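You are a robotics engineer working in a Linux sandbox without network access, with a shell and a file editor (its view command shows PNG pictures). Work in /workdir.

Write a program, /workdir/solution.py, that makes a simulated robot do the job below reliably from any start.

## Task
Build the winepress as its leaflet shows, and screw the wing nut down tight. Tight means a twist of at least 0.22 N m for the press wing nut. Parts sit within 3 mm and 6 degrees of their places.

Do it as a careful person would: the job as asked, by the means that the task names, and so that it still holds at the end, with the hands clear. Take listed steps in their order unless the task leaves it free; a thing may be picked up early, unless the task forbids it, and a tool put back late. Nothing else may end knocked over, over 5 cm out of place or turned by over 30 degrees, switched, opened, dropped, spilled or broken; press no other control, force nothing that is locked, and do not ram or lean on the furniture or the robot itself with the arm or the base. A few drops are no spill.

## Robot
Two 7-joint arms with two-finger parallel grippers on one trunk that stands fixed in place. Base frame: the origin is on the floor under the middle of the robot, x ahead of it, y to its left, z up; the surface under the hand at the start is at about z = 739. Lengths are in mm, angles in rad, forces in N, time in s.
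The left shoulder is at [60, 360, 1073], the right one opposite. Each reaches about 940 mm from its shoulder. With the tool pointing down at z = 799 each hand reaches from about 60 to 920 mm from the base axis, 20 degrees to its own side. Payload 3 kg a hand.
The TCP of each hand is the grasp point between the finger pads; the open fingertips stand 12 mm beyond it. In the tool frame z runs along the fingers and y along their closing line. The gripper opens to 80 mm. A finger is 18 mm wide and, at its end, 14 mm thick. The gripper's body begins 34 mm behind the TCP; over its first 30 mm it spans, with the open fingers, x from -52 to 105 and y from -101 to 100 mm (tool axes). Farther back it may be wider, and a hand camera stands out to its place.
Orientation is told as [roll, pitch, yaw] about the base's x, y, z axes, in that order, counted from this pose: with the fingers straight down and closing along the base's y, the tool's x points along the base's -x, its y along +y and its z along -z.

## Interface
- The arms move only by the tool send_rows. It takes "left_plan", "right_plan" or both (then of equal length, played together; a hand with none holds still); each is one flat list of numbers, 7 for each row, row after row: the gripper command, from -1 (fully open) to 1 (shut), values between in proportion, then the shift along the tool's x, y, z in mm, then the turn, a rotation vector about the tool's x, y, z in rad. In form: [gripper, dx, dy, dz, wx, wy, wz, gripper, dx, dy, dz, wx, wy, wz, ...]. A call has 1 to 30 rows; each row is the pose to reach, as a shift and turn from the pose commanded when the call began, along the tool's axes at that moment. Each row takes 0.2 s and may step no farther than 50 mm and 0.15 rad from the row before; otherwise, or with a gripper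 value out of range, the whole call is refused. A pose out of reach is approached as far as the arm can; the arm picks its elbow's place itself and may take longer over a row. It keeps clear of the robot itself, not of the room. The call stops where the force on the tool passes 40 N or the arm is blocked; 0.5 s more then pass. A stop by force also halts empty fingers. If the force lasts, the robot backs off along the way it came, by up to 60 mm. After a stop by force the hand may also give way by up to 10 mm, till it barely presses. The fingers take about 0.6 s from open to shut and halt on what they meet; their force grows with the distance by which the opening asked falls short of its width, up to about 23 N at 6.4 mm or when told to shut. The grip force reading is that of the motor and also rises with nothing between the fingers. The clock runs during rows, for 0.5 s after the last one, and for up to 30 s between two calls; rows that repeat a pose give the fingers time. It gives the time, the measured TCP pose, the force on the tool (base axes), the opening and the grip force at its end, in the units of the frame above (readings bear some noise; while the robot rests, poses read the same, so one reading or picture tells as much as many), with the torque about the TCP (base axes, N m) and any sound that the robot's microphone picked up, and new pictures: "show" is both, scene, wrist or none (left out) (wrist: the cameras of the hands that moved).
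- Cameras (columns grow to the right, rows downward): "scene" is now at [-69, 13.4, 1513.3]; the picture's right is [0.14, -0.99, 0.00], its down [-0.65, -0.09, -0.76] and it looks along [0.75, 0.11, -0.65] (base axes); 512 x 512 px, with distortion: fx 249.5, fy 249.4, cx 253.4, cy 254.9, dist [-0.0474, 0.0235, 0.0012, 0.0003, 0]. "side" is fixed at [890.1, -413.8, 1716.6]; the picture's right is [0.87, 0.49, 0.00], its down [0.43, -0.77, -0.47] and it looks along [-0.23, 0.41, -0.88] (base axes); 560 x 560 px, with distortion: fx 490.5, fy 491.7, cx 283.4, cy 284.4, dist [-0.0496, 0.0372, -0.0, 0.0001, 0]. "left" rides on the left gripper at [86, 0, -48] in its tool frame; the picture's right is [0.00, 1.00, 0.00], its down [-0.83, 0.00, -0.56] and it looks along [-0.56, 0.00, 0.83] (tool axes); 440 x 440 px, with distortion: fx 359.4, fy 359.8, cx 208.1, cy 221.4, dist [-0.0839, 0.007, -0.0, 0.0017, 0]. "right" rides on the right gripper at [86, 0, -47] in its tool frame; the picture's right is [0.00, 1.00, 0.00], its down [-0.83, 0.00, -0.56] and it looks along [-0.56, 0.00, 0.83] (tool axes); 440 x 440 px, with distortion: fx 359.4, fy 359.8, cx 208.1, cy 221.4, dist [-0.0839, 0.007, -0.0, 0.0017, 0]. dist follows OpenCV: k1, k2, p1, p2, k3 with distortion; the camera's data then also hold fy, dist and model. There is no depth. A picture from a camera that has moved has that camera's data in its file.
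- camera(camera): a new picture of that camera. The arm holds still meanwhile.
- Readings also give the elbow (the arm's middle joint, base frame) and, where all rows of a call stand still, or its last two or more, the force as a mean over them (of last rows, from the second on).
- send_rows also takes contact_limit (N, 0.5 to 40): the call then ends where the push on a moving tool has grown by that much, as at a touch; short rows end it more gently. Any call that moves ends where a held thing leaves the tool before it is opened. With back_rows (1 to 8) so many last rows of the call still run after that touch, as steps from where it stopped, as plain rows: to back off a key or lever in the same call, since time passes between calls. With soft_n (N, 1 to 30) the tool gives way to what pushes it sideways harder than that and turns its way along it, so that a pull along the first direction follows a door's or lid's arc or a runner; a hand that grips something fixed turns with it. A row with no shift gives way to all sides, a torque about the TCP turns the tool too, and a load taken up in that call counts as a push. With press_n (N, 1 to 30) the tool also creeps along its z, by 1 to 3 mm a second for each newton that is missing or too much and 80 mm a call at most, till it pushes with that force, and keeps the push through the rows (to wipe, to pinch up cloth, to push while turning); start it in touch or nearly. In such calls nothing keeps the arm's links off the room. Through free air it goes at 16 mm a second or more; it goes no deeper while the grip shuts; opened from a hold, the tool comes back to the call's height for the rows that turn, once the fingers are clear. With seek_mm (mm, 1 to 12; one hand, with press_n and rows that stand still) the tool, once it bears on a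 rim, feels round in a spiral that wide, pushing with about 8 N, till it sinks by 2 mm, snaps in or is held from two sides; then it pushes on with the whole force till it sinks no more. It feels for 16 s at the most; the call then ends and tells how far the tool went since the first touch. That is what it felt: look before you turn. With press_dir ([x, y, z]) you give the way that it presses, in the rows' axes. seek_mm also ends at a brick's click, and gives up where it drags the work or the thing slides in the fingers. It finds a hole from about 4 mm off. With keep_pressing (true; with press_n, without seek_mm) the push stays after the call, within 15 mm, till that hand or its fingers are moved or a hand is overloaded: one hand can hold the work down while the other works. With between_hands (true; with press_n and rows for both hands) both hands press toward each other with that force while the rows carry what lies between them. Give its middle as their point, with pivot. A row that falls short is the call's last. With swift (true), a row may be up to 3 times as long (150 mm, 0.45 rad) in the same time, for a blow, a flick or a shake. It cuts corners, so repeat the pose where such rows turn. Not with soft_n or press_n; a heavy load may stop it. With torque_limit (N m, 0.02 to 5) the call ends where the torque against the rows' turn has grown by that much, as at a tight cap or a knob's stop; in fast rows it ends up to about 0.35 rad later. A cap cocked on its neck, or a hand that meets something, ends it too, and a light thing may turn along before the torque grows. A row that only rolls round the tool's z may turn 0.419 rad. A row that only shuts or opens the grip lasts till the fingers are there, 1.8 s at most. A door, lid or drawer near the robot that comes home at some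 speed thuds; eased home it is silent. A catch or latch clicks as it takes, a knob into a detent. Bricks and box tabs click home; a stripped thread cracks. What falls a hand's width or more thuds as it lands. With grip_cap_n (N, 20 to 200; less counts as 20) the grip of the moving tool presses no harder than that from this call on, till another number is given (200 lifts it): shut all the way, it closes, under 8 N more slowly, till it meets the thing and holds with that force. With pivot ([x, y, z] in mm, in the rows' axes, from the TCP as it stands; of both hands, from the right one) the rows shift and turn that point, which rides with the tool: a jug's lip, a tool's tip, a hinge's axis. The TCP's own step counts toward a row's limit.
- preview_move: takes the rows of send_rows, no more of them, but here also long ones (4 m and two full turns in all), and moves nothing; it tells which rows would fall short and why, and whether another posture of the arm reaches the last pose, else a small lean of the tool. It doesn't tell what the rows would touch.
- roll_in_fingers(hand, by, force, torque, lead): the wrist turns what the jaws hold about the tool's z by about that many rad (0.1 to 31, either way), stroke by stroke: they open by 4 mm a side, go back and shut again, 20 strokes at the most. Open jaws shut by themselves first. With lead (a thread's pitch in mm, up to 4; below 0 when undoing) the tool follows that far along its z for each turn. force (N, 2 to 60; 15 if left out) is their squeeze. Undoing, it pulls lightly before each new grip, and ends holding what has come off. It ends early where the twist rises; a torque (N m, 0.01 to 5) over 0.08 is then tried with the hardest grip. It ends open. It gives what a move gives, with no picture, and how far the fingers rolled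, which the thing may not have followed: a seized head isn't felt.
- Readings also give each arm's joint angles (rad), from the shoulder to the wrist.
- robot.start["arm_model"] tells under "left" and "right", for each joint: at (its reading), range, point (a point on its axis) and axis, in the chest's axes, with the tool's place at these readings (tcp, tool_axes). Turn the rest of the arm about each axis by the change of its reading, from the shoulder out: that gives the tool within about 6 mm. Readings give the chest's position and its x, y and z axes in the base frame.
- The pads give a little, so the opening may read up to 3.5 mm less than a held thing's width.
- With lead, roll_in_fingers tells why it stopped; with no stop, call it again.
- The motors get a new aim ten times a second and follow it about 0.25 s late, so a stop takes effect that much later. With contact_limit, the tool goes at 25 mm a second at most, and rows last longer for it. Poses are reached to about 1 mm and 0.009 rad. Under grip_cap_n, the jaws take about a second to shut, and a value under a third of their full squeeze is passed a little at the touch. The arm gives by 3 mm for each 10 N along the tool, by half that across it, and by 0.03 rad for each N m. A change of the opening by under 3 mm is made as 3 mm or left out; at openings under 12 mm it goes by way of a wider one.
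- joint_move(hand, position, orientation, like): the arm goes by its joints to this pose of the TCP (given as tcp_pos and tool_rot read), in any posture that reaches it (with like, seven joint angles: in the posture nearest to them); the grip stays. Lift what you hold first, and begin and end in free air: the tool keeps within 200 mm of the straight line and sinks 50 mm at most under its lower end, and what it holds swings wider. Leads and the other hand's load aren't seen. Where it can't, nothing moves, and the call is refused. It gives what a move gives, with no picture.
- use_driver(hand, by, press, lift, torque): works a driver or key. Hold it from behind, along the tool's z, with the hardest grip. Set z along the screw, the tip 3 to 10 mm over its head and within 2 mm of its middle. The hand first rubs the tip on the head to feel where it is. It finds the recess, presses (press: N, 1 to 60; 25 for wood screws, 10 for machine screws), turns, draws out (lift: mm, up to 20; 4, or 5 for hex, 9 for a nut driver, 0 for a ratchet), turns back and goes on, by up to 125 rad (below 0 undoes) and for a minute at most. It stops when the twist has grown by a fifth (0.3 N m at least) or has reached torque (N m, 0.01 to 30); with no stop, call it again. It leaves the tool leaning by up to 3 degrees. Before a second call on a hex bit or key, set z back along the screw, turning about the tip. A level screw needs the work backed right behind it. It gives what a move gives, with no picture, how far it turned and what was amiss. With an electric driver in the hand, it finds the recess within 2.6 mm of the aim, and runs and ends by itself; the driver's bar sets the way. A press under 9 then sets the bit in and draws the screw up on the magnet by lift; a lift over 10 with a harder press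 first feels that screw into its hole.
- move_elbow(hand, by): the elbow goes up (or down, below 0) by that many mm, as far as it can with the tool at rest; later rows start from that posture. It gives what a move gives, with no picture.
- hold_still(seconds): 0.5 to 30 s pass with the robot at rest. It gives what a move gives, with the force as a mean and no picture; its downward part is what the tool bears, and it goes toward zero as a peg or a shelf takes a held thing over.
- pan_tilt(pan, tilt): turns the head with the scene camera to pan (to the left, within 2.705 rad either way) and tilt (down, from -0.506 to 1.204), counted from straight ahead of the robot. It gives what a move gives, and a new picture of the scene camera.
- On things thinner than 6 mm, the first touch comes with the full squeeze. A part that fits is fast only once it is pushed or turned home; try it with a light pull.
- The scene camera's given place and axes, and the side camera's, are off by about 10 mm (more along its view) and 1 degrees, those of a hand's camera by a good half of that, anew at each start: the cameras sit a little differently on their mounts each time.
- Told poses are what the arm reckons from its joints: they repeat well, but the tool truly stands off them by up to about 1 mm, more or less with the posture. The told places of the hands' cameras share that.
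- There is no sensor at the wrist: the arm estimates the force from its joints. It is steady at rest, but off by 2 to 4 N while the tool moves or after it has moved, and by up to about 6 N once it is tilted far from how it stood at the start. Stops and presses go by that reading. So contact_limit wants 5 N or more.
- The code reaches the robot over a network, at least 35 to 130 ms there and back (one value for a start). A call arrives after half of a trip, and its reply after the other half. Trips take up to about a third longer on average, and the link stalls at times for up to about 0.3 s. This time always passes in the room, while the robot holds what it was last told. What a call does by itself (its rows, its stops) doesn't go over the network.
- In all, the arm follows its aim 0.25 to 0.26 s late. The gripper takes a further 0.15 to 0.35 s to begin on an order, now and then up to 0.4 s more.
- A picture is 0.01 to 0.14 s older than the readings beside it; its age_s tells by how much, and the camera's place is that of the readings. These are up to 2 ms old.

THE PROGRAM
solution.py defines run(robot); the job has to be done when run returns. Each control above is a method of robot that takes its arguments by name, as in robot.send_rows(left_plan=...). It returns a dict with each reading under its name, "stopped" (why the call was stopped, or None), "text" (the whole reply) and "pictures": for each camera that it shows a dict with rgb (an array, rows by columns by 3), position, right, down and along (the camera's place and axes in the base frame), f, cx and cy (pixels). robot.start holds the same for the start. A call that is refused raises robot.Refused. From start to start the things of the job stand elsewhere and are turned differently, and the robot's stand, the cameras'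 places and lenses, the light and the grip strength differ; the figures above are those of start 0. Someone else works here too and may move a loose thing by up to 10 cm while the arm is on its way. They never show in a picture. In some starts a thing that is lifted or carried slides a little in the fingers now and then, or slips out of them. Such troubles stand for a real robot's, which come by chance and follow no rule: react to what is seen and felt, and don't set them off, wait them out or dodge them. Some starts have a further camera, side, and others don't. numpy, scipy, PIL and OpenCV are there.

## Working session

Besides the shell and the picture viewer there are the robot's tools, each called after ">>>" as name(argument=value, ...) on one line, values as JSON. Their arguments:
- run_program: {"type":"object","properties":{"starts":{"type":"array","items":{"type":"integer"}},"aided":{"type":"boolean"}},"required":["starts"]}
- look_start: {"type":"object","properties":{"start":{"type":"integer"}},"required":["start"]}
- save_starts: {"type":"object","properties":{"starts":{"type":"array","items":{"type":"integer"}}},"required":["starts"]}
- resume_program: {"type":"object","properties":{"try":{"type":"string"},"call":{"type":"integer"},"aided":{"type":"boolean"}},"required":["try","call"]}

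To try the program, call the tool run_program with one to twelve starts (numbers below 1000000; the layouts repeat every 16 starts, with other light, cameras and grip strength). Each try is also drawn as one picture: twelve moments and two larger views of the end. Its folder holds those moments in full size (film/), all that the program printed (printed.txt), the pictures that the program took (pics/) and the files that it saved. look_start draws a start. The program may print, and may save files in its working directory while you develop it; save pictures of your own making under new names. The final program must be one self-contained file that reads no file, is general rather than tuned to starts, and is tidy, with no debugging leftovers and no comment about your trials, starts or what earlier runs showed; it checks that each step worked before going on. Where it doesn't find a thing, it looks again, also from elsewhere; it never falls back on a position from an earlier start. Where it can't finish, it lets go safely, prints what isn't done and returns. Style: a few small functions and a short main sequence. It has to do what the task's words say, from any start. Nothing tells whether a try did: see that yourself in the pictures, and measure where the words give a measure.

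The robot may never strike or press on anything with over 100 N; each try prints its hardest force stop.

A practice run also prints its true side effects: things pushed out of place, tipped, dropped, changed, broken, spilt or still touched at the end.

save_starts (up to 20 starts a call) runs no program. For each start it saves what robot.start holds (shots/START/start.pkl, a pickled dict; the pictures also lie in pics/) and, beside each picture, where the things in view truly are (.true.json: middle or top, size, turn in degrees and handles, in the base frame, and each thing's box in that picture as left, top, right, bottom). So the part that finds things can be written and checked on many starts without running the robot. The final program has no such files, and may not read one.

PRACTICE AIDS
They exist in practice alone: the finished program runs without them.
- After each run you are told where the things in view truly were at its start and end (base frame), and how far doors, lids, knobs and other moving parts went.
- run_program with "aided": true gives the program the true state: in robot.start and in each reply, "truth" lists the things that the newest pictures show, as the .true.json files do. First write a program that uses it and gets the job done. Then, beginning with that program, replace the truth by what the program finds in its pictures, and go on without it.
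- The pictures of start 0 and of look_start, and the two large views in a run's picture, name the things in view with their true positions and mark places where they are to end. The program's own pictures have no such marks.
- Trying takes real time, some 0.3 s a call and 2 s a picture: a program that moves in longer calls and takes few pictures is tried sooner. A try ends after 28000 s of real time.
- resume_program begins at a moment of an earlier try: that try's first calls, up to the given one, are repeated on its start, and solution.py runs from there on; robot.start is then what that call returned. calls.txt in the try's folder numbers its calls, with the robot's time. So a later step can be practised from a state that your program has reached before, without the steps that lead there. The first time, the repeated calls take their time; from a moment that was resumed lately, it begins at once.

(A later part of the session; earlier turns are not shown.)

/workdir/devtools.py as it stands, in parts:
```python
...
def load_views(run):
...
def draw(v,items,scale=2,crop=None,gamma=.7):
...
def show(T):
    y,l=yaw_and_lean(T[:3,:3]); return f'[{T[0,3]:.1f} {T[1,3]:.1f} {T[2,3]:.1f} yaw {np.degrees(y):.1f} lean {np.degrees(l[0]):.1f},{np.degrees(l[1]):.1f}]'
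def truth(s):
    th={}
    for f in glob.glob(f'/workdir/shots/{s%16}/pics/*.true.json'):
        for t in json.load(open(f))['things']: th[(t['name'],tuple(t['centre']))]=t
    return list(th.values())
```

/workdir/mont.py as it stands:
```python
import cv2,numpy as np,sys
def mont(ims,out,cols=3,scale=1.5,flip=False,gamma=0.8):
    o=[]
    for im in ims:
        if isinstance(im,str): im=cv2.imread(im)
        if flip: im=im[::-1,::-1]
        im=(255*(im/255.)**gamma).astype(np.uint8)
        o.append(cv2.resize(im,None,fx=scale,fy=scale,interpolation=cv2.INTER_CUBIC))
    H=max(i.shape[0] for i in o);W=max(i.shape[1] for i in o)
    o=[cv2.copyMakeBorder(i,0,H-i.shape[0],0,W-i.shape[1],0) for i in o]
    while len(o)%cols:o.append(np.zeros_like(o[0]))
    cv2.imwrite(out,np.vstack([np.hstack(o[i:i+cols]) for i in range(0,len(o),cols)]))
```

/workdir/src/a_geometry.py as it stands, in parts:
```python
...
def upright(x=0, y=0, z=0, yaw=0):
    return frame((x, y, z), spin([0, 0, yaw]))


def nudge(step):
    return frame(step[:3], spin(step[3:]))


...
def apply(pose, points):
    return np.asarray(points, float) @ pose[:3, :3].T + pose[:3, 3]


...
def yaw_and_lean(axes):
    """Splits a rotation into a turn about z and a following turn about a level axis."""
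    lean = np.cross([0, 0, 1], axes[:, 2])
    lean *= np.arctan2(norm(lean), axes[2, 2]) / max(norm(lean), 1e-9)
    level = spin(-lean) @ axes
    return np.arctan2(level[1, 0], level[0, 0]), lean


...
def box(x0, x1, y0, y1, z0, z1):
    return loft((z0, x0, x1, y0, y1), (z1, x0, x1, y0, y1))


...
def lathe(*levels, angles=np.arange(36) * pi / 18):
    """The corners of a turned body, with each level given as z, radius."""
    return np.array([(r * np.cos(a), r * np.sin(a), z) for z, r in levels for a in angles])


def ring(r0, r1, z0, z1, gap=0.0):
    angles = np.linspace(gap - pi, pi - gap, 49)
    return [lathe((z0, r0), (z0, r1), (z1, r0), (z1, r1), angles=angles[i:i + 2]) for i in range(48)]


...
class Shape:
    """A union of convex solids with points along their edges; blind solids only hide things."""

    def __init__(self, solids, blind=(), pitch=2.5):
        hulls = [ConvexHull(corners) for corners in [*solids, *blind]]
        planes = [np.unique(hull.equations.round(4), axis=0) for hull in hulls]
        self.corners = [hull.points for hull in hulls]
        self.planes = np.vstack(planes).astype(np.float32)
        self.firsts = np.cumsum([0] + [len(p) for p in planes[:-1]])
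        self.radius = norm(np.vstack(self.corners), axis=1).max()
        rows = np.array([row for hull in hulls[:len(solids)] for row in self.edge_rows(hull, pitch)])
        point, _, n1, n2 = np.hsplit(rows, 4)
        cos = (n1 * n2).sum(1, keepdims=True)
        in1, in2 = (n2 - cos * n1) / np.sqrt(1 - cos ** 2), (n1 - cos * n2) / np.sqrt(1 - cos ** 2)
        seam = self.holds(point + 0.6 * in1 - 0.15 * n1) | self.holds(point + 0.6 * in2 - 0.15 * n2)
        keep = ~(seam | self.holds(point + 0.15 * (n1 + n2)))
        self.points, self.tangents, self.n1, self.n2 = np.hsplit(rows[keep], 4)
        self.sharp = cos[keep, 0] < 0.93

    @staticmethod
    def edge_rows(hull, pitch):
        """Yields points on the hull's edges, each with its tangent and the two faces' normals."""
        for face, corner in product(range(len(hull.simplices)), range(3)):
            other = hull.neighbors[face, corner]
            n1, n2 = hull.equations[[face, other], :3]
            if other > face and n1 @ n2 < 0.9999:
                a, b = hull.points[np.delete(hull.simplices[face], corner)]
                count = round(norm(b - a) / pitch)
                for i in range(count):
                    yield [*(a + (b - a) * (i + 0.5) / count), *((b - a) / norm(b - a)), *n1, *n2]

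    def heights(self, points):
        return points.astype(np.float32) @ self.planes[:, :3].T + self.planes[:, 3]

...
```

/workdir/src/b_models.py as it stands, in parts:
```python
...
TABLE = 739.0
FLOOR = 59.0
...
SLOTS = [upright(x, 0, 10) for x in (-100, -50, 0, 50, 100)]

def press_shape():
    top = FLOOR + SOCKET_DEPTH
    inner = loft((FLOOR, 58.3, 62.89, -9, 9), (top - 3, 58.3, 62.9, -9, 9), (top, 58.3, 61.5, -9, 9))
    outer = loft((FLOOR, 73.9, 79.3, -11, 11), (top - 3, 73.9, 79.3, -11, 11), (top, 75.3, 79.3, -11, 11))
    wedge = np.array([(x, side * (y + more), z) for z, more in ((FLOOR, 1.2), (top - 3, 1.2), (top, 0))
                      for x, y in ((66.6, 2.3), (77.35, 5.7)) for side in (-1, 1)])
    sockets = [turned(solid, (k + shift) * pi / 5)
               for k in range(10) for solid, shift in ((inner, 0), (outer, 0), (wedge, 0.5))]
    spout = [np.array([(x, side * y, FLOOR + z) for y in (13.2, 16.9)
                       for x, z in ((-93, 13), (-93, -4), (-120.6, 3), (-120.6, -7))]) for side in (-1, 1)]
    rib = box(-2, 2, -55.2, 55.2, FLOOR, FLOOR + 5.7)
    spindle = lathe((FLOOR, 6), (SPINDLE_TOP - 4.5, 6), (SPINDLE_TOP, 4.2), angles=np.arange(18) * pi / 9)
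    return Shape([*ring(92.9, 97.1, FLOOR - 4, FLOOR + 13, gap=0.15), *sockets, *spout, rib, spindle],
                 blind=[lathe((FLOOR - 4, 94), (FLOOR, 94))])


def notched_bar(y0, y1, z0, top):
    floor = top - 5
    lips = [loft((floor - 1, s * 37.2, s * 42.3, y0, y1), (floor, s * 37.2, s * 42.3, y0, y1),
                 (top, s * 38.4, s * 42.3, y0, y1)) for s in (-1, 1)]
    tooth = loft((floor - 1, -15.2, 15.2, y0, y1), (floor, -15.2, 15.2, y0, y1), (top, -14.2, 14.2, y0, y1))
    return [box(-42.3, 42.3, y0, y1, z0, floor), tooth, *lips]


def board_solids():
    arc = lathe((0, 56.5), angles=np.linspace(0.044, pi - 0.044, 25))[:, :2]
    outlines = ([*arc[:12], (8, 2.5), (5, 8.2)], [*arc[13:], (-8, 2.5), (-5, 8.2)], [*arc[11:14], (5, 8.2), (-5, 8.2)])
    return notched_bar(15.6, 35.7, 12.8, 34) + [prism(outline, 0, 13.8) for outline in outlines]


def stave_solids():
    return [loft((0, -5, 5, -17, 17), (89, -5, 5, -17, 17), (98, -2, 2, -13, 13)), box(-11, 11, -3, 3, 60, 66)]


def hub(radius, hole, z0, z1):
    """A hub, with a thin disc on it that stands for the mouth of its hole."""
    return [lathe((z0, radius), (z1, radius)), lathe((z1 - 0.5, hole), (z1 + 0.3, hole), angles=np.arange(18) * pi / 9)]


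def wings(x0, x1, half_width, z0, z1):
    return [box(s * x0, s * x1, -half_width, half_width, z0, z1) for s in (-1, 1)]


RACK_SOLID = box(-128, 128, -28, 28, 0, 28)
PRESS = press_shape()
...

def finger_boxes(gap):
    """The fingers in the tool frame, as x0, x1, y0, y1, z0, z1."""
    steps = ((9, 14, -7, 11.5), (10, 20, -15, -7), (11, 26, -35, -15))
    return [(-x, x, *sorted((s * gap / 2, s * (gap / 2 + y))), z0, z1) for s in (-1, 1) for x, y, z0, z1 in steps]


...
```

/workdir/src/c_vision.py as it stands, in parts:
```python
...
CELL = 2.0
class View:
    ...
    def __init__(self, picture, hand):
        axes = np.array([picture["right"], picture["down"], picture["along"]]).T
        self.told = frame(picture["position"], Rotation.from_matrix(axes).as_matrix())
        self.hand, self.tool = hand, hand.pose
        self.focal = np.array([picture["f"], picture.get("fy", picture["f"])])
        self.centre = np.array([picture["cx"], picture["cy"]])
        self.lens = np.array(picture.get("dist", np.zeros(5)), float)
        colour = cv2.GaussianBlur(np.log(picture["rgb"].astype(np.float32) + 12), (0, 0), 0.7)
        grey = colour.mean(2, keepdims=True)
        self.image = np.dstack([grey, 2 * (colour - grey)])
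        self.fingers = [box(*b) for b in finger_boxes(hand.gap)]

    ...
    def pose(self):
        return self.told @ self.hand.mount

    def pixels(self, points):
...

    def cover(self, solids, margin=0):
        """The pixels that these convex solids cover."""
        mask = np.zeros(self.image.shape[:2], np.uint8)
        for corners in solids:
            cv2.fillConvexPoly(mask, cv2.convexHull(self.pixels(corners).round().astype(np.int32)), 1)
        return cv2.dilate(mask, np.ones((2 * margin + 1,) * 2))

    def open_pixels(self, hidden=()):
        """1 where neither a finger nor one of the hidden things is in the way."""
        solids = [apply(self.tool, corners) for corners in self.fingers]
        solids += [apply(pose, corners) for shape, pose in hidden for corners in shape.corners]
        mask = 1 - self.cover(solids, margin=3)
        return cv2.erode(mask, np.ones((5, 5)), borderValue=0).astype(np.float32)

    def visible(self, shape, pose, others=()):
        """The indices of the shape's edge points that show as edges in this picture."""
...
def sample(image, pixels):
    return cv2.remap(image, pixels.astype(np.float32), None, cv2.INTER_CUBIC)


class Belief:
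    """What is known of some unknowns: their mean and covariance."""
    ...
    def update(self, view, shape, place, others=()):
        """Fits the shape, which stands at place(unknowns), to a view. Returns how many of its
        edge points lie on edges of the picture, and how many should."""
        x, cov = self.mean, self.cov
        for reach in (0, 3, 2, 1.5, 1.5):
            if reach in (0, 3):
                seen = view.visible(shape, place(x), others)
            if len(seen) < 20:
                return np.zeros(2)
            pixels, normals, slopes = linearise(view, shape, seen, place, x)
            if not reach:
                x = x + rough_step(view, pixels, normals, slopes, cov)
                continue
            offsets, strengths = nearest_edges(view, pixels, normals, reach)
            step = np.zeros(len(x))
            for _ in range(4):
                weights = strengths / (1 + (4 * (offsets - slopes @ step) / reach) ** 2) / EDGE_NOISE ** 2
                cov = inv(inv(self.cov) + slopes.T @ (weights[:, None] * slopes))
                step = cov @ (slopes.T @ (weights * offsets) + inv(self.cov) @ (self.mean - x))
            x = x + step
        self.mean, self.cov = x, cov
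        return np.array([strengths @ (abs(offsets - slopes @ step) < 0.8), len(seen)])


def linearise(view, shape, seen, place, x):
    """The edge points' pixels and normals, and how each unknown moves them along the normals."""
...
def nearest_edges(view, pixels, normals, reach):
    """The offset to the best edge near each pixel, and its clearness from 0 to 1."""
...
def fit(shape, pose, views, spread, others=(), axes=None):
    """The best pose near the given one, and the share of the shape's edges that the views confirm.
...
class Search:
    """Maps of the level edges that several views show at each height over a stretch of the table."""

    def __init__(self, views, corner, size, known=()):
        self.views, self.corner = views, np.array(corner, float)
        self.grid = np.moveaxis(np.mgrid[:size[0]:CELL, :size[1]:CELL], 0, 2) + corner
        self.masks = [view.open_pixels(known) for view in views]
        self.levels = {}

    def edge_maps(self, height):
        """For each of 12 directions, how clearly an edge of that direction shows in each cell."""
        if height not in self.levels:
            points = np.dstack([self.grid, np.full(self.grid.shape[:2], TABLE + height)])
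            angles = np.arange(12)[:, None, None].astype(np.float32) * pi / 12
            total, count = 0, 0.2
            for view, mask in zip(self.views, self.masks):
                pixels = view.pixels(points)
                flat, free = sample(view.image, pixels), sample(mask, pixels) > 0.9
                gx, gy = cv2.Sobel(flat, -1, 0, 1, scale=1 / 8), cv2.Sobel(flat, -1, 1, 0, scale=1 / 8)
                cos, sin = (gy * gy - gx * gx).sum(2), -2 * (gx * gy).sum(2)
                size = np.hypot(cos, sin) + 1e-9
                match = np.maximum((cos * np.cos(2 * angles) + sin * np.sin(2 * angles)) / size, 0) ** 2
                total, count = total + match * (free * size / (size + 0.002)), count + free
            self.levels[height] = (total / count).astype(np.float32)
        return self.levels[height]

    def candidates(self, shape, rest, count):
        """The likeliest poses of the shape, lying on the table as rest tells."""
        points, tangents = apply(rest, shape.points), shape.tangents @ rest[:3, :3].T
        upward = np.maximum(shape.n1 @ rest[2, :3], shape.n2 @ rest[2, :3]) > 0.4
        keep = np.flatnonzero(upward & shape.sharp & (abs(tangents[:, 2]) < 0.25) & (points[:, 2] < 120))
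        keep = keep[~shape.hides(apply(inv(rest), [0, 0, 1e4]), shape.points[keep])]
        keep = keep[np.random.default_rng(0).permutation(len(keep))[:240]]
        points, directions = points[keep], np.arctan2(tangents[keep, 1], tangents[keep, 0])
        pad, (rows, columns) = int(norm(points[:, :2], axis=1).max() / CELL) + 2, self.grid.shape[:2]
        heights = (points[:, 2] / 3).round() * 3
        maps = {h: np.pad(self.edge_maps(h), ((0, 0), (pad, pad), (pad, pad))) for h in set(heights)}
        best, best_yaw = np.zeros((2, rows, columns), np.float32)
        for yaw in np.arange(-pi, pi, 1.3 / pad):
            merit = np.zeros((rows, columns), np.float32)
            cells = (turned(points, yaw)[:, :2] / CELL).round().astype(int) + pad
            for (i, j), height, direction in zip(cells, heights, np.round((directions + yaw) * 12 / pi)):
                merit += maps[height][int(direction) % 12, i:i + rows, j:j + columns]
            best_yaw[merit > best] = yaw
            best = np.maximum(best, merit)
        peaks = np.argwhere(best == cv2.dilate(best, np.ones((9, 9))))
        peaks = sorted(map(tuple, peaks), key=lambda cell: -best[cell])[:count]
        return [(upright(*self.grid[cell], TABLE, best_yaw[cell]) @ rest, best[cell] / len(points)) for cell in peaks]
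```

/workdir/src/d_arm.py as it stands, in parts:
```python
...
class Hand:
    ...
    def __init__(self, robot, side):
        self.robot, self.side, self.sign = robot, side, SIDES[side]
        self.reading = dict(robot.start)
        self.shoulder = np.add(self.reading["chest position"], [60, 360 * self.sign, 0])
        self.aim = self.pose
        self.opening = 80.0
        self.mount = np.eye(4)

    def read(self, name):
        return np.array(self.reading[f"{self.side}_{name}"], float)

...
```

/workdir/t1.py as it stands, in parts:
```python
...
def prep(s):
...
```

View /workdir/v/a.png

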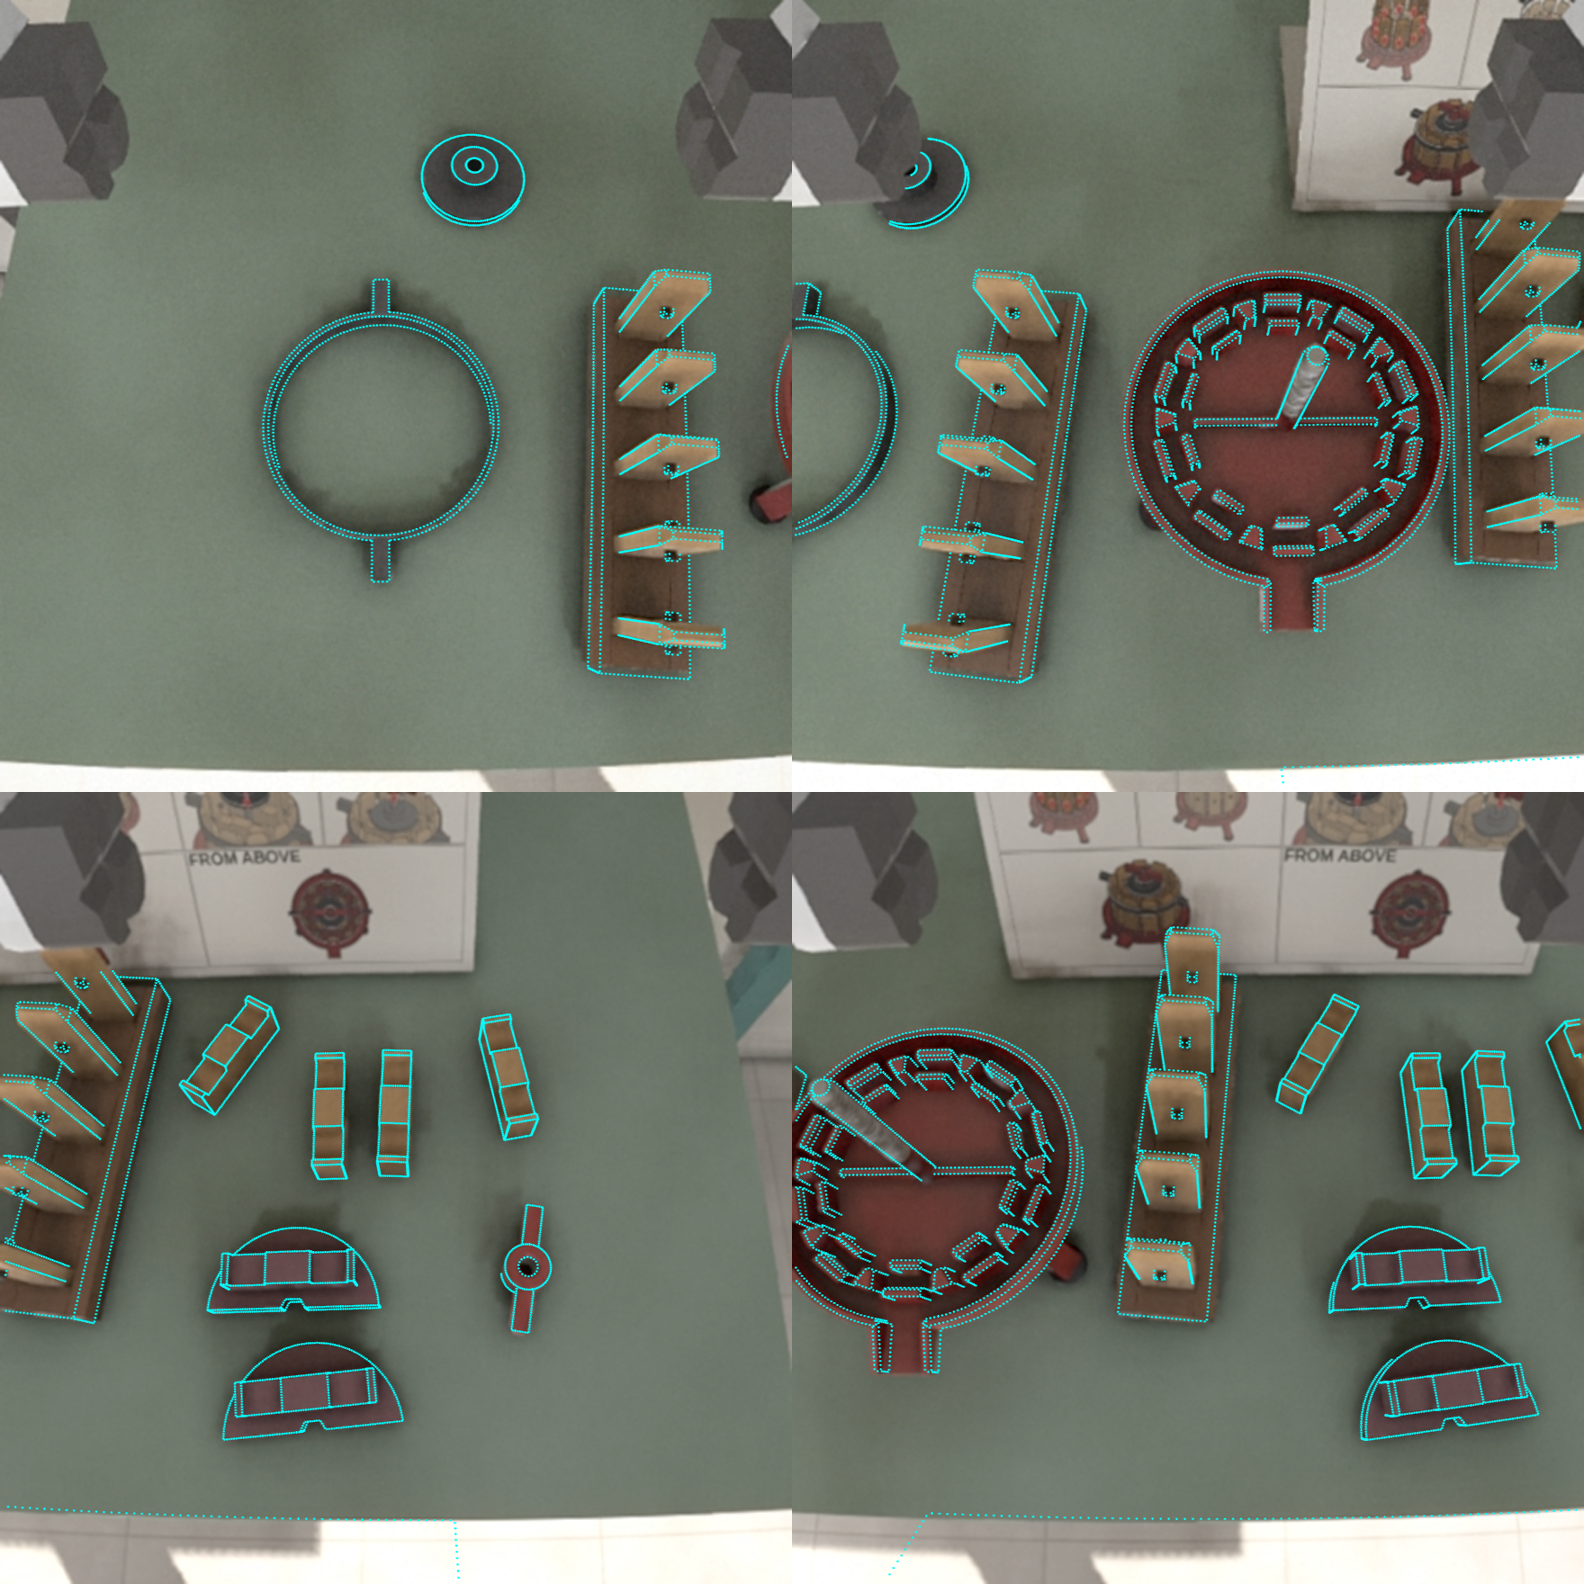

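```bash
cd /workdir; cat > t2.py <<'E'
from t1 import *
import collections
stats=collections.defaultdict(list); RK=[]
for s in range(20,26):
    H,V=prep(s); views=[V[0],V[1],V[7],V[8]]; known=[(PRESS,H['left'].press)]; names=['press']
    for name,shape,n in(('rack',FULL_RACK,2),('hoop',HOOP,1),('board',BOARD,2),('block',BLOCK,4),('plate',PLATE,1),('nut',NUT,1)):
        if name=='rack':
            st=sorted([t for t in truth(s) if 'stave' in t['name']],key=lambda t:(t['centre'][1]>100,t['centre'][0])); C=[(upright(*t['centre'][:2],TABLE,np.radians(t['yaw'])),1) for t in (st[2],st[7])]
        else: C=Search(views,(470,-520),(530,1140),known).candidates(shape,np.eye(4),n)
        for T,m in C:
            T,sc=fit(shape,T,views,[2,2,.5,.002,.002,.03],known); known.append((shape,T)); names.append(name)
    for v in views:
        tab=np.median(v.image[v.open_pixels(known)>0],axis=0)
        for i,(shape,T) in enumerate(known):
            parts=[(names[i],shape.corners)] if names[i]!='rack' else [('stave',shape.corners[1::2]),('rack',shape.corners[:1])]
            for nm,cs in parts:
                m=cv2.erode(v.cover([apply(T,c) for c in cs]),np.ones((3,3)))*v.open_pixels(known[:i]+known[i+1:])>0
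                if m.sum()>200:
                    d=v.image[m]-tab; stats[nm].append(np.r_[np.percentile(d[:,0],[10,50,90]),np.percentile((d[:,1]-d[:,2])/2,[10,50,90]),np.percentile((d[:,1]-d[:,3])/2,[10,50,90])])
        d=v.image[v.open_pixels(known)>0]-tab; stats['table'].append(np.r_[np.percentile(d[:,0],[10,50,90]),np.percentile((d[:,1]-d[:,2])/2,[10,50,90]),np.percentile((d[:,1]-d[:,3])/2,[10,50,90])]); stats['abs'].append(np.r_[tab[0],(tab[1]-tab[2])/2,(tab[1]-tab[3])/2])
    RK.append((s,{k:h.mount for k,h in H.items()},names,[T for _,T in known]))
pickle.dump(RK,open('rk.pkl','wb'))
for k,a in stats.items(): print(k,np.round(np.mean(a,0),2),'sd',np.round(np.std(a,0),2)[[1,4,7] if k!='abs' else [0,1,2]])
E
python t2.py
cat > t3.py <<'E'
from devtools import *
RK=pickle.load(open('rk.pkl','rb')); data=[]
for s,mounts,names,Ts in RK[:5]:
    H,V=load_views(f'runs/007_start{s}')
    for k in H: H[k].mount=mounts[k]
    for T in Ts[1:3]:
        for v in V:
            U,sc=fit(FULL_RACK,T,[v],[1,1,.5,.002,.002,.005],[(PRESS,Ts[0])])
            if sc>.5: data.append((v,U,[(PRESS,Ts[0])]+[(STAVE,U@q) for q in SLOTS]))
print(len(data))
d=np.array([128,28,28.])
def solid(d): return box(-d[0],d[0],-d[1],d[1],0,d[2])
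for reach in (5,4,3,2,2):
    S=Shape([solid(d)]); A=[];b=[];W=[]
    for v,U,oth in data:
        k=v.visible(S,U,oth)
        if len(k)<20: continue
        P=S.points[k]; pix,n,_=linearise(v,S,k,lambda x:U,np.zeros(1)); off,w=nearest_edges(v,pix,n,reach)
        A.append(np.array([((v.pixels(apply(U,P*(1+.01*e/d)))-pix)*n).sum(1)/.01 for e in np.eye(3)]).T); b.append(off); W.append(w)
    A,b,W=np.vstack(A),np.concatenate(b),np.concatenate(W); x=np.zeros(3)
    for _ in range(6):
        w=W/(1+(4*(b-A@x)/reach)**2); x=np.linalg.solve(A.T@(w[:,None]*A),A.T@(w*b))
    d=d+x; print(d,np.median(abs(b-A@x)))
v,U,_=max(data,key=lambda q:len(q[0].visible(FULL_RACK,q[1]))/norm(q[0].pose[:3,3]-q[1][:3,3])**2)
mont([draw(v,[(Shape([solid(d)]),U)]+[(STAVE,U@q) for q in SLOTS],2.5),draw(v,[],2.5)],'v/a.png',2,.75,gamma=1)
E
python t3.py
```

```text
stave [-0.64 -0.06  0.25  0.32  0.37  0.39  0.46  0.57  0.63] sd [0.13 0.01 0.02]
rack [-0.9  -0.56  0.01  0.32  0.38  0.42  0.39  0.52  0.61] sd [0.1  0.01 0.03]
hoop [-0.98 -0.62 -0.39  0.05  0.09  0.12 -0.04 -0.01  0.03] sd [0.11 0.01 0.01]
plate [-0.89 -0.62 -0.48  0.09  0.13  0.15 -0.01  0.01  0.04] sd [0.05 0.   0.  ]
table [-0.33 -0.    0.43 -0.02 -0.    0.11 -0.02  0.    0.06] sd [0. 0. 0.]
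abs [ 4.67 -0.11  0.04] sd [0.12 0.04 0.07]
press [-1.4  -0.82 -0.43  0.52  0.76  1.05  0.47  0.71  1.  ] sd [0.1  0.05 0.05]
board [-1.01 -0.57 -0.32  0.35  0.42  0.45  0.22  0.27  0.33] sd [0.07 0.01 0.01]
block [-0.64 -0.34 -0.07  0.32  0.39  0.41  0.49  0.64  0.69] sd [0.09 0.01 0.01]
nut [-0.76 -0.47 -0.34  0.5   0.84  0.94  0.46  0.79  0.9 ] sd [0.04 0.02 0.02]
106
[125.334  28.621  27.313] 1.6575155585889816
[124.48   29.188  26.06 ] 1.3603419402673245
[124.377  30.179  24.878] 1.097899811637126
[124.421  31.18   24.025] 0.6606609338205908
[124.429  31.678  23.634] 0.49085247969700385
```

View /workdir/v/a.png

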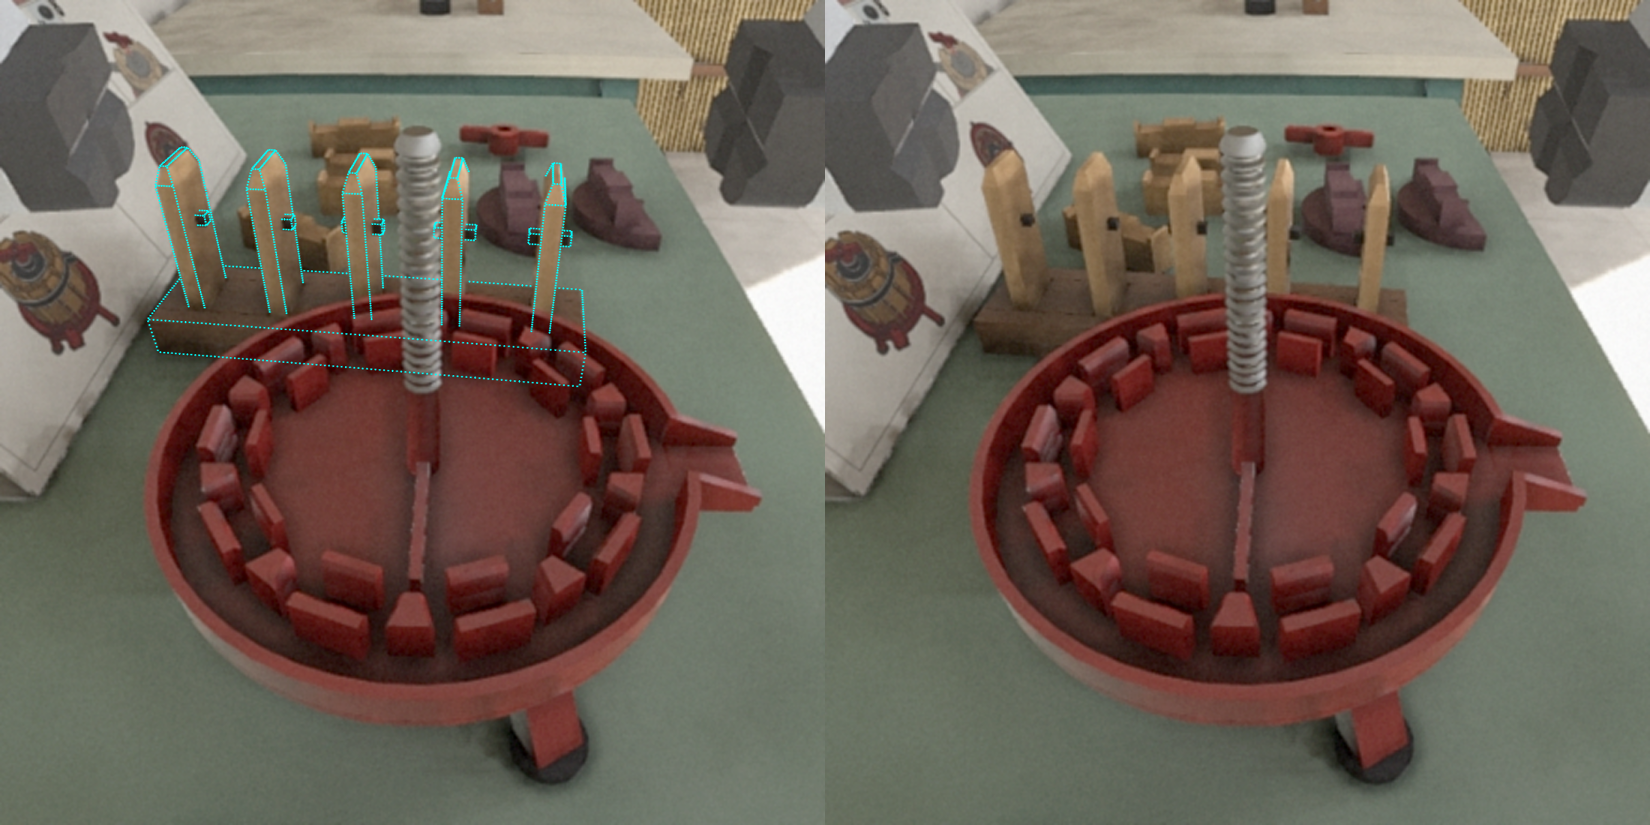

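```bash
cd /workdir; python - <<'E'
import re
def sub(f,a,b,n=1):
    s=open(f).read(); assert a in s,(f,a); open(f,'w').write(s.replace(a,b) if n==0 else s.replace(a,b,n))
g='src/a_geometry.py'
sub(g,'def __init__(self, solids, blind=(), pitch=2.5):\n','def __init__(self, colour, solids, blind=(), pitch=2.5):\n        self.colour = colour\n')
sub(g,'''        self.radius = norm(np.vstack(self.corners), axis=1).max()
''','''        self.bounds = np.array([np.vstack(self.corners).min(0), np.vstack(self.corners).max(0)])
''')
sub(g,'''        self.sharp = cos[keep, 0] < 0.93
''','''        self.sharp = cos[keep, 0] < 0.93
        faces = [self.face_points(hull.points[face]) for hull in hulls for face in hull.simplices]
        cloud = np.vstack([self.points, *self.corners, *faces])
        self.cloud = cloud[np.unique((cloud / 3).round(), axis=0, return_index=True)[1]]
''')
sub(g,'''    def heights(self''','''    @staticmethod
    def face_points(triangle):
        count = int(np.sqrt(norm(np.cross(*(triangle[1:] - triangle[0])))) / 10)
        shares = [(i, j, count - i - j) for i in range(count + 1) for j in range(count + 1 - i)]
        return np.array(shares) @ triangle / count if count else triangle

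    def heights(self''')
m='src/b_models.py'
s=open(m).read()
s=s.replace('''    return Shape([*ring(92.9, 97.1, FLOOR - 4, FLOOR + 13, gap=0.15), *sockets, *spout, rib, spindle],
                 blind=[lathe((FLOOR - 4, 94), (FLOOR, 94))])
''','''    rim, pan = ring(92.9, 97.1, FLOOR - 4, FLOOR + 13, gap=0.15), lathe((FLOOR - 4, 94), (FLOOR, 94))
    return Shape("red", [*rim, *sockets, *spout, rib, spindle], blind=[pan]), Shape("red", spout, blind=[pan])
''').replace('def press_shape():\n','def press_shapes():\n    """The whole base, and its spout alone, which tells its turn."""\n')
a=s.index('RACK_SOLID ='); b=s.index('def finger_boxes')
s=s[:a]+'''RACK_SOLID = box(-124.5, 124.5, -32, 32, 0, 23.3)
PRESS, SPOUT = press_shapes()
RACK = Shape("wood", [RACK_SOLID])
FULL_RACK = Shape("wood", [RACK_SOLID] + [apply(slot, solid) for slot in SLOTS for solid in stave_solids()])
LEAFLET = Shape("grey", [apply(nudge([0, 0, 0, 0, 0.49, 0]), box(0, 1.5, -210, 210, 0, 297))], pitch=5)
BOARD = Shape("plum", board_solids(), pitch=1.5)
BLOCK = Shape("wood", notched_bar(-10.1, 10.1, 0, 30), pitch=1.5)
STAVE = Shape("wood", stave_solids(), pitch=1.5)
HOOP = Shape("grey", ring(77, 80.4, 0, 16) + wings(79.4, 106, 5.6, 0, 16))
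PLATE = Shape("grey", [lathe((0, 40.7), (6, 40.7)), *hub(17.5, 6.7, 5, 20.5)], pitch=1.5)
NUT = Shape("red", hub(15, 6.4, 0, 22) + wings(13, 42, 5.5, 9, 21), pitch=1.5)

# The logarithms of red over green and of red over blue, less those of the table.
TINTS = {"table": (0, 0), "grey": (0.13, 0.02), "wood": (0.36, 0.52), "plum": (0.4, 0.25), "red": (0.65, 0.6)}


'''+s[b:]
open(m,'w').write(s)
v='src/c_vision.py'
sub(v,'''        self.fingers =''','''        self.tint = cv2.blur(colour[..., :1] - colour[..., 1:], (2, 2))
        self.fingers =''')
sub(v,'''    def cover(self''','''    def coloured(self, colour):
        """1 on and next to the pixels of that colour."""
        distances = [norm(self.tint - self.hand.table_tint - tint, axis=2) for tint in TINTS.values()]
        mask = (np.argmin(distances, axis=0) == list(TINTS).index(colour)).astype(np.uint8)
        return cv2.dilate(cv2.medianBlur(mask, 3), np.ones((5, 5))).astype(np.float32)

    def cover(self''')
sub(v,'''        return np.array([strengths @ (abs(offsets - slopes @ step) < 0.8), len(seen)])''',
'''        close = abs(offsets - slopes @ step) < 0.8
        return np.array([(strengths * close) @ sample(view.coloured(shape.colour), pixels[None])[0], len(seen)])''')
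sub(v,'''    """Maps of the level edges that several views show at each height over a stretch of the table."""

    def __init__(self, views, corner, size, known=()):
        self.views, self.corner = views, np.array(corner, float)
        self.grid = np.moveaxis(np.mgrid[:size[0]:CELL, :size[1]:CELL], 0, 2) + corner
        self.masks = [view.open_pixels(known) for view in views]
''','''    """Looks for a shape on a stretch of the table, by the level edges that several views show."""

    def __init__(self, shape, views, area, known=()):
        self.shape, self.views = shape, views
        self.grid = np.moveaxis(np.mgrid[area[0]:area[1]:CELL, area[2]:area[3]:CELL], 0, 2)
        self.masks = [np.dstack([view.open_pixels(known), view.coloured(shape.colour)]) for view in views]
''')
sub(v,'''                flat, free = sample(view.image, pixels), sample(mask, pixels) > 0.9
''','''                flat = sample(view.image, pixels)
                free, coloured = np.moveaxis(sample(mask, pixels) > 0.7, 2, 0)
''')
sub(v,'match * (free * size','match * (free * coloured * size')
sub(v,'''    def candidates(self, shape, rest, count):
        """The likeliest poses of the shape, lying on the table as rest tells."""
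''','''    def candidates(self, rest, count):
        """The likeliest poses of the shape, lying on the table as rest tells, with their merits."""
        shape = self.shape
''')
sub('src/d_arm.py','''        self.mount = np.eye(4)
''','''        self.mount = np.eye(4)
        self.table_tint = np.zeros(2)
''')
E
cat > t1.py <<'E'
from devtools import *
def prep(s):
    H,V=load_views(f'runs/007_start{s}')
    for side,tab,first,vs in(('left',V[0],V[1],V[2:7]),('right',V[7],V[9],V[9:14])):
        h=H[side]; h.table_tint=np.median(tab.tint,axis=(0,1))
        P=Search(PRESS,[first],(560,880,-60,260)).candidates(np.eye(4),1)[0][0]
        P,_=fit(PRESS,P,[first],[4,4,6,.01,.01,.03])
        sc=[fit(SPOUT,P@upright(yaw=k*pi/5),[first],[.2,.2,.2,.001,.001,.001])[1] for k in range(10)]
        P=P@upright(yaw=np.argmax(sc)*pi/5); P=upright(*P[:2,3],TABLE,yaw_and_lean(P[:3,:3])[0])
        b=Belief([5,5,7,.012,.012,.012, 7,7,1,.001,.001,.03])
        for v in vs:
            place=lambda x:v.told@inv(nudge(x[:6]))@inv(v.told)@P@nudge(x[6:])
            b.cov[6:9,6:9]+=np.eye(3)*.3**2
            r=b.update(v,PRESS,place)
        h.mount=nudge(b.mean[:6]); h.press=P@nudge(b.mean[6:])
        if __name__=='__main__': print(s,side,np.round(sorted(sc)[-2:],2),round(r[0]/r[1],2),end='; ')
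    return H,V
if __name__=='__main__':
  ims=[]
  for s in range(20,26):
    H,V=prep(s); views=[V[0],V[1],V[7],V[8]]; known=[(PRESS,H['left'].press)]; tr=truth(s); print()
    for name,shape,n in(('rack',FULL_RACK,2),('leaf',LEAFLET,1),('hoop',HOOP,1),('board',BOARD,2),('block',BLOCK,4),('plate',PLATE,1),('nut',NUT,1)):
        t=time.time(); C=Search(shape,views,(780 if name=='leaf' else 510,1060,-520,620),known).candidates(np.eye(4),n+2); out=[]
        for T,m in C:
            if name=='leaf' and T[0,0]<0: T=T@upright(yaw=pi)
            T,sc=fit(shape,T,views,[2,2,.5,.002,.002,.03] if name!='leaf' else [2,25,.5,.002,.03,.02],known); out.append((sc,m,T))
        line=' '.join(f'{m:.2f}/{sc:.2f}' for sc,m,T in out)
        out.sort(key=lambda o:-o[0]*o[1]); err=[]
        for sc,m,T in out[:n]:
            known.append((shape,T))
            if name in('leaf',): err.append(show(T))
            if name=='rack': err.append(min((T[:2,3]-t['centre'][:2] for t in tr),key=norm).round(1))
        print('  ',name,line,*err,end=' |' if name not in('leaf','nut') else '\n')
    ims+=[draw(views[3],[k for k in known if k[0] is LEAFLET],1.2)]
  mont(ims,'v/a.png',3,1,gamma=1)
E
python t1.py
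```

```text
20 left [0.29 0.84] 0.83; 20 right [0.34 0.53] 0.78; 
   rack 0.47/0.55 0.46/0.78 0.35/0.43 0.34/0.60 [0.6 1.1] [ 1.5 -0.6] |   leaf 0.90/0.83 0.44/0.58 0.44/0.58 [905.6 -89.8 738.9 yaw 1.4 lean -0.0,0.6]
   hoop 0.52/0.61 0.17/0.11 0.14/0.10 |   board 0.64/0.84 0.60/0.72 0.35/0.50 0.35/0.52 |   block 0.61/0.83 0.60/0.86 0.57/0.81 0.53/0.75 0.39/0.44 0.38/0.37 |   plate 0.58/0.74 0.17/0.30 0.10/0.10 |   nut 0.62/0.71 0.17/0.23 0.16/0.16
21 left [0.27 0.79] 0.73; 21 right [0.3  0.55] 0.88; 
   rack 0.43/0.62 0.43/0.52 0.33/0.48 0.32/0.43 [1.  1.8] [2.2 0.8] |   leaf 0.78/0.84 0.78/0.83 0.61/0.69 [944.8 -163.6 738.9 yaw 8.7 lean 0.0,1.3]
   hoop 0.56/0.60 0.16/0.14 0.15/0.08 |   board 0.65/0.54 0.65/0.84 0.38/0.46 0.38/0.39 |   block 0.65/0.90 0.64/0.91 0.59/0.92 0.53/0.88 0.44/0.25 0.43/0.42 |   plate 0.61/0.56 0.10/0.09 0.09/0.10 |   nut 0.59/0.74 0.17/0.20 0.17/0.24
22 left [0.28 0.75] 0.82; 22 right [0.32 0.5 ] 0.8; 
   rack 0.49/0.55 0.45/0.65 0.39/0.53 0.37/0.45 [1.4 1.1] [1.8 2.4] |   leaf 0.77/0.96 0.54/0.54 0.48/0.54 [908.7 -129.3 739.0 yaw 0.5 lean -0.0,-0.6]
   hoop 0.57/0.61 0.14/0.08 0.14/0.07 |   board 0.65/0.74 0.65/0.88 0.37/0.43 0.36/0.52 |   block 0.65/0.81 0.64/0.82 0.61/0.80 0.59/0.88 0.42/0.16 0.42/0.40 |   plate 0.64/0.71 0.16/0.07 0.10/0.16 |   nut 0.60/0.77 0.17/0.29 0.17/0.22
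23 left [0.29 0.81] 0.85; 23 right [0.32 0.55] 0.85; 
   rack 0.50/0.84 0.46/0.76 0.38/0.72 0.36/0.69 [1.2 0.4] [1.7 0. ] |   leaf 0.81/0.95 0.28/0.20 0.28/0.31 [943.8 -226.4 739.1 yaw -6.9 lean 0.0,-0.0]
   hoop 0.58/0.65 0.17/0.13 0.13/0.09 |   board 0.64/0.89 0.64/0.78 0.38/0.49 0.36/0.53 |   block 0.65/0.86 0.61/0.86 0.61/0.89 0.55/0.80 0.43/0.35 0.41/0.37 |   plate 0.68/0.76 0.13/0.06 0.13/0.24 |   nut 0.63/0.76 0.17/0.19 0.16/0.19
24 left [0.36 0.79] 0.83; 24 right [0.37 0.61] 0.84; 
   rack 0.54/0.77 0.42/0.75 0.40/0.63 0.40/0.64 [ 1.6 -0.4] [0.9 0.4] |   leaf 0.82/1.01 0.32/0.26 0.32/0.41 [938.3 -240.1 739.0 yaw -9.8 lean -0.0,0.4]
   hoop 0.54/0.55 0.17/0.13 0.15/0.12 |   board 0.63/0.87 0.62/0.76 0.36/0.47 0.35/0.48 |   block 0.64/0.90 0.61/0.92 0.60/0.83 0.60/0.86 0.41/0.43 0.41/0.38 |   plate 0.63/0.73 0.16/0.27 0.09/0.17 |   nut 0.65/0.57 0.17/0.22 0.17/0.21
25 left [0.3  0.89] 0.85; 25 right [0.37 0.5 ] 0.67; 
   rack 0.48/0.79 0.45/0.52 0.35/0.61 0.35/0.60 [ 0.8 -1.7] [ 0.7 -1.3] |   leaf 0.85/0.69 0.20/0.07 0.20/0.07 [958.2 -84.0 739.0 yaw -5.3 lean 0.0,-0.0]
   hoop 0.56/0.64 0.17/0.11 0.17/0.08 |   board 0.53/0.53 0.51/0.50 0.32/0.36 0.30/0.36 |   block 0.61/0.68 0.58/0.58 0.56/0.68 0.54/0.63 0.40/0.35 0.37/0.30 |   plate 0.66/0.71 0.16/0.26 0.10/0.04 |   nut 0.59/0.68 0.19/0.28 0.17/0.20
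```

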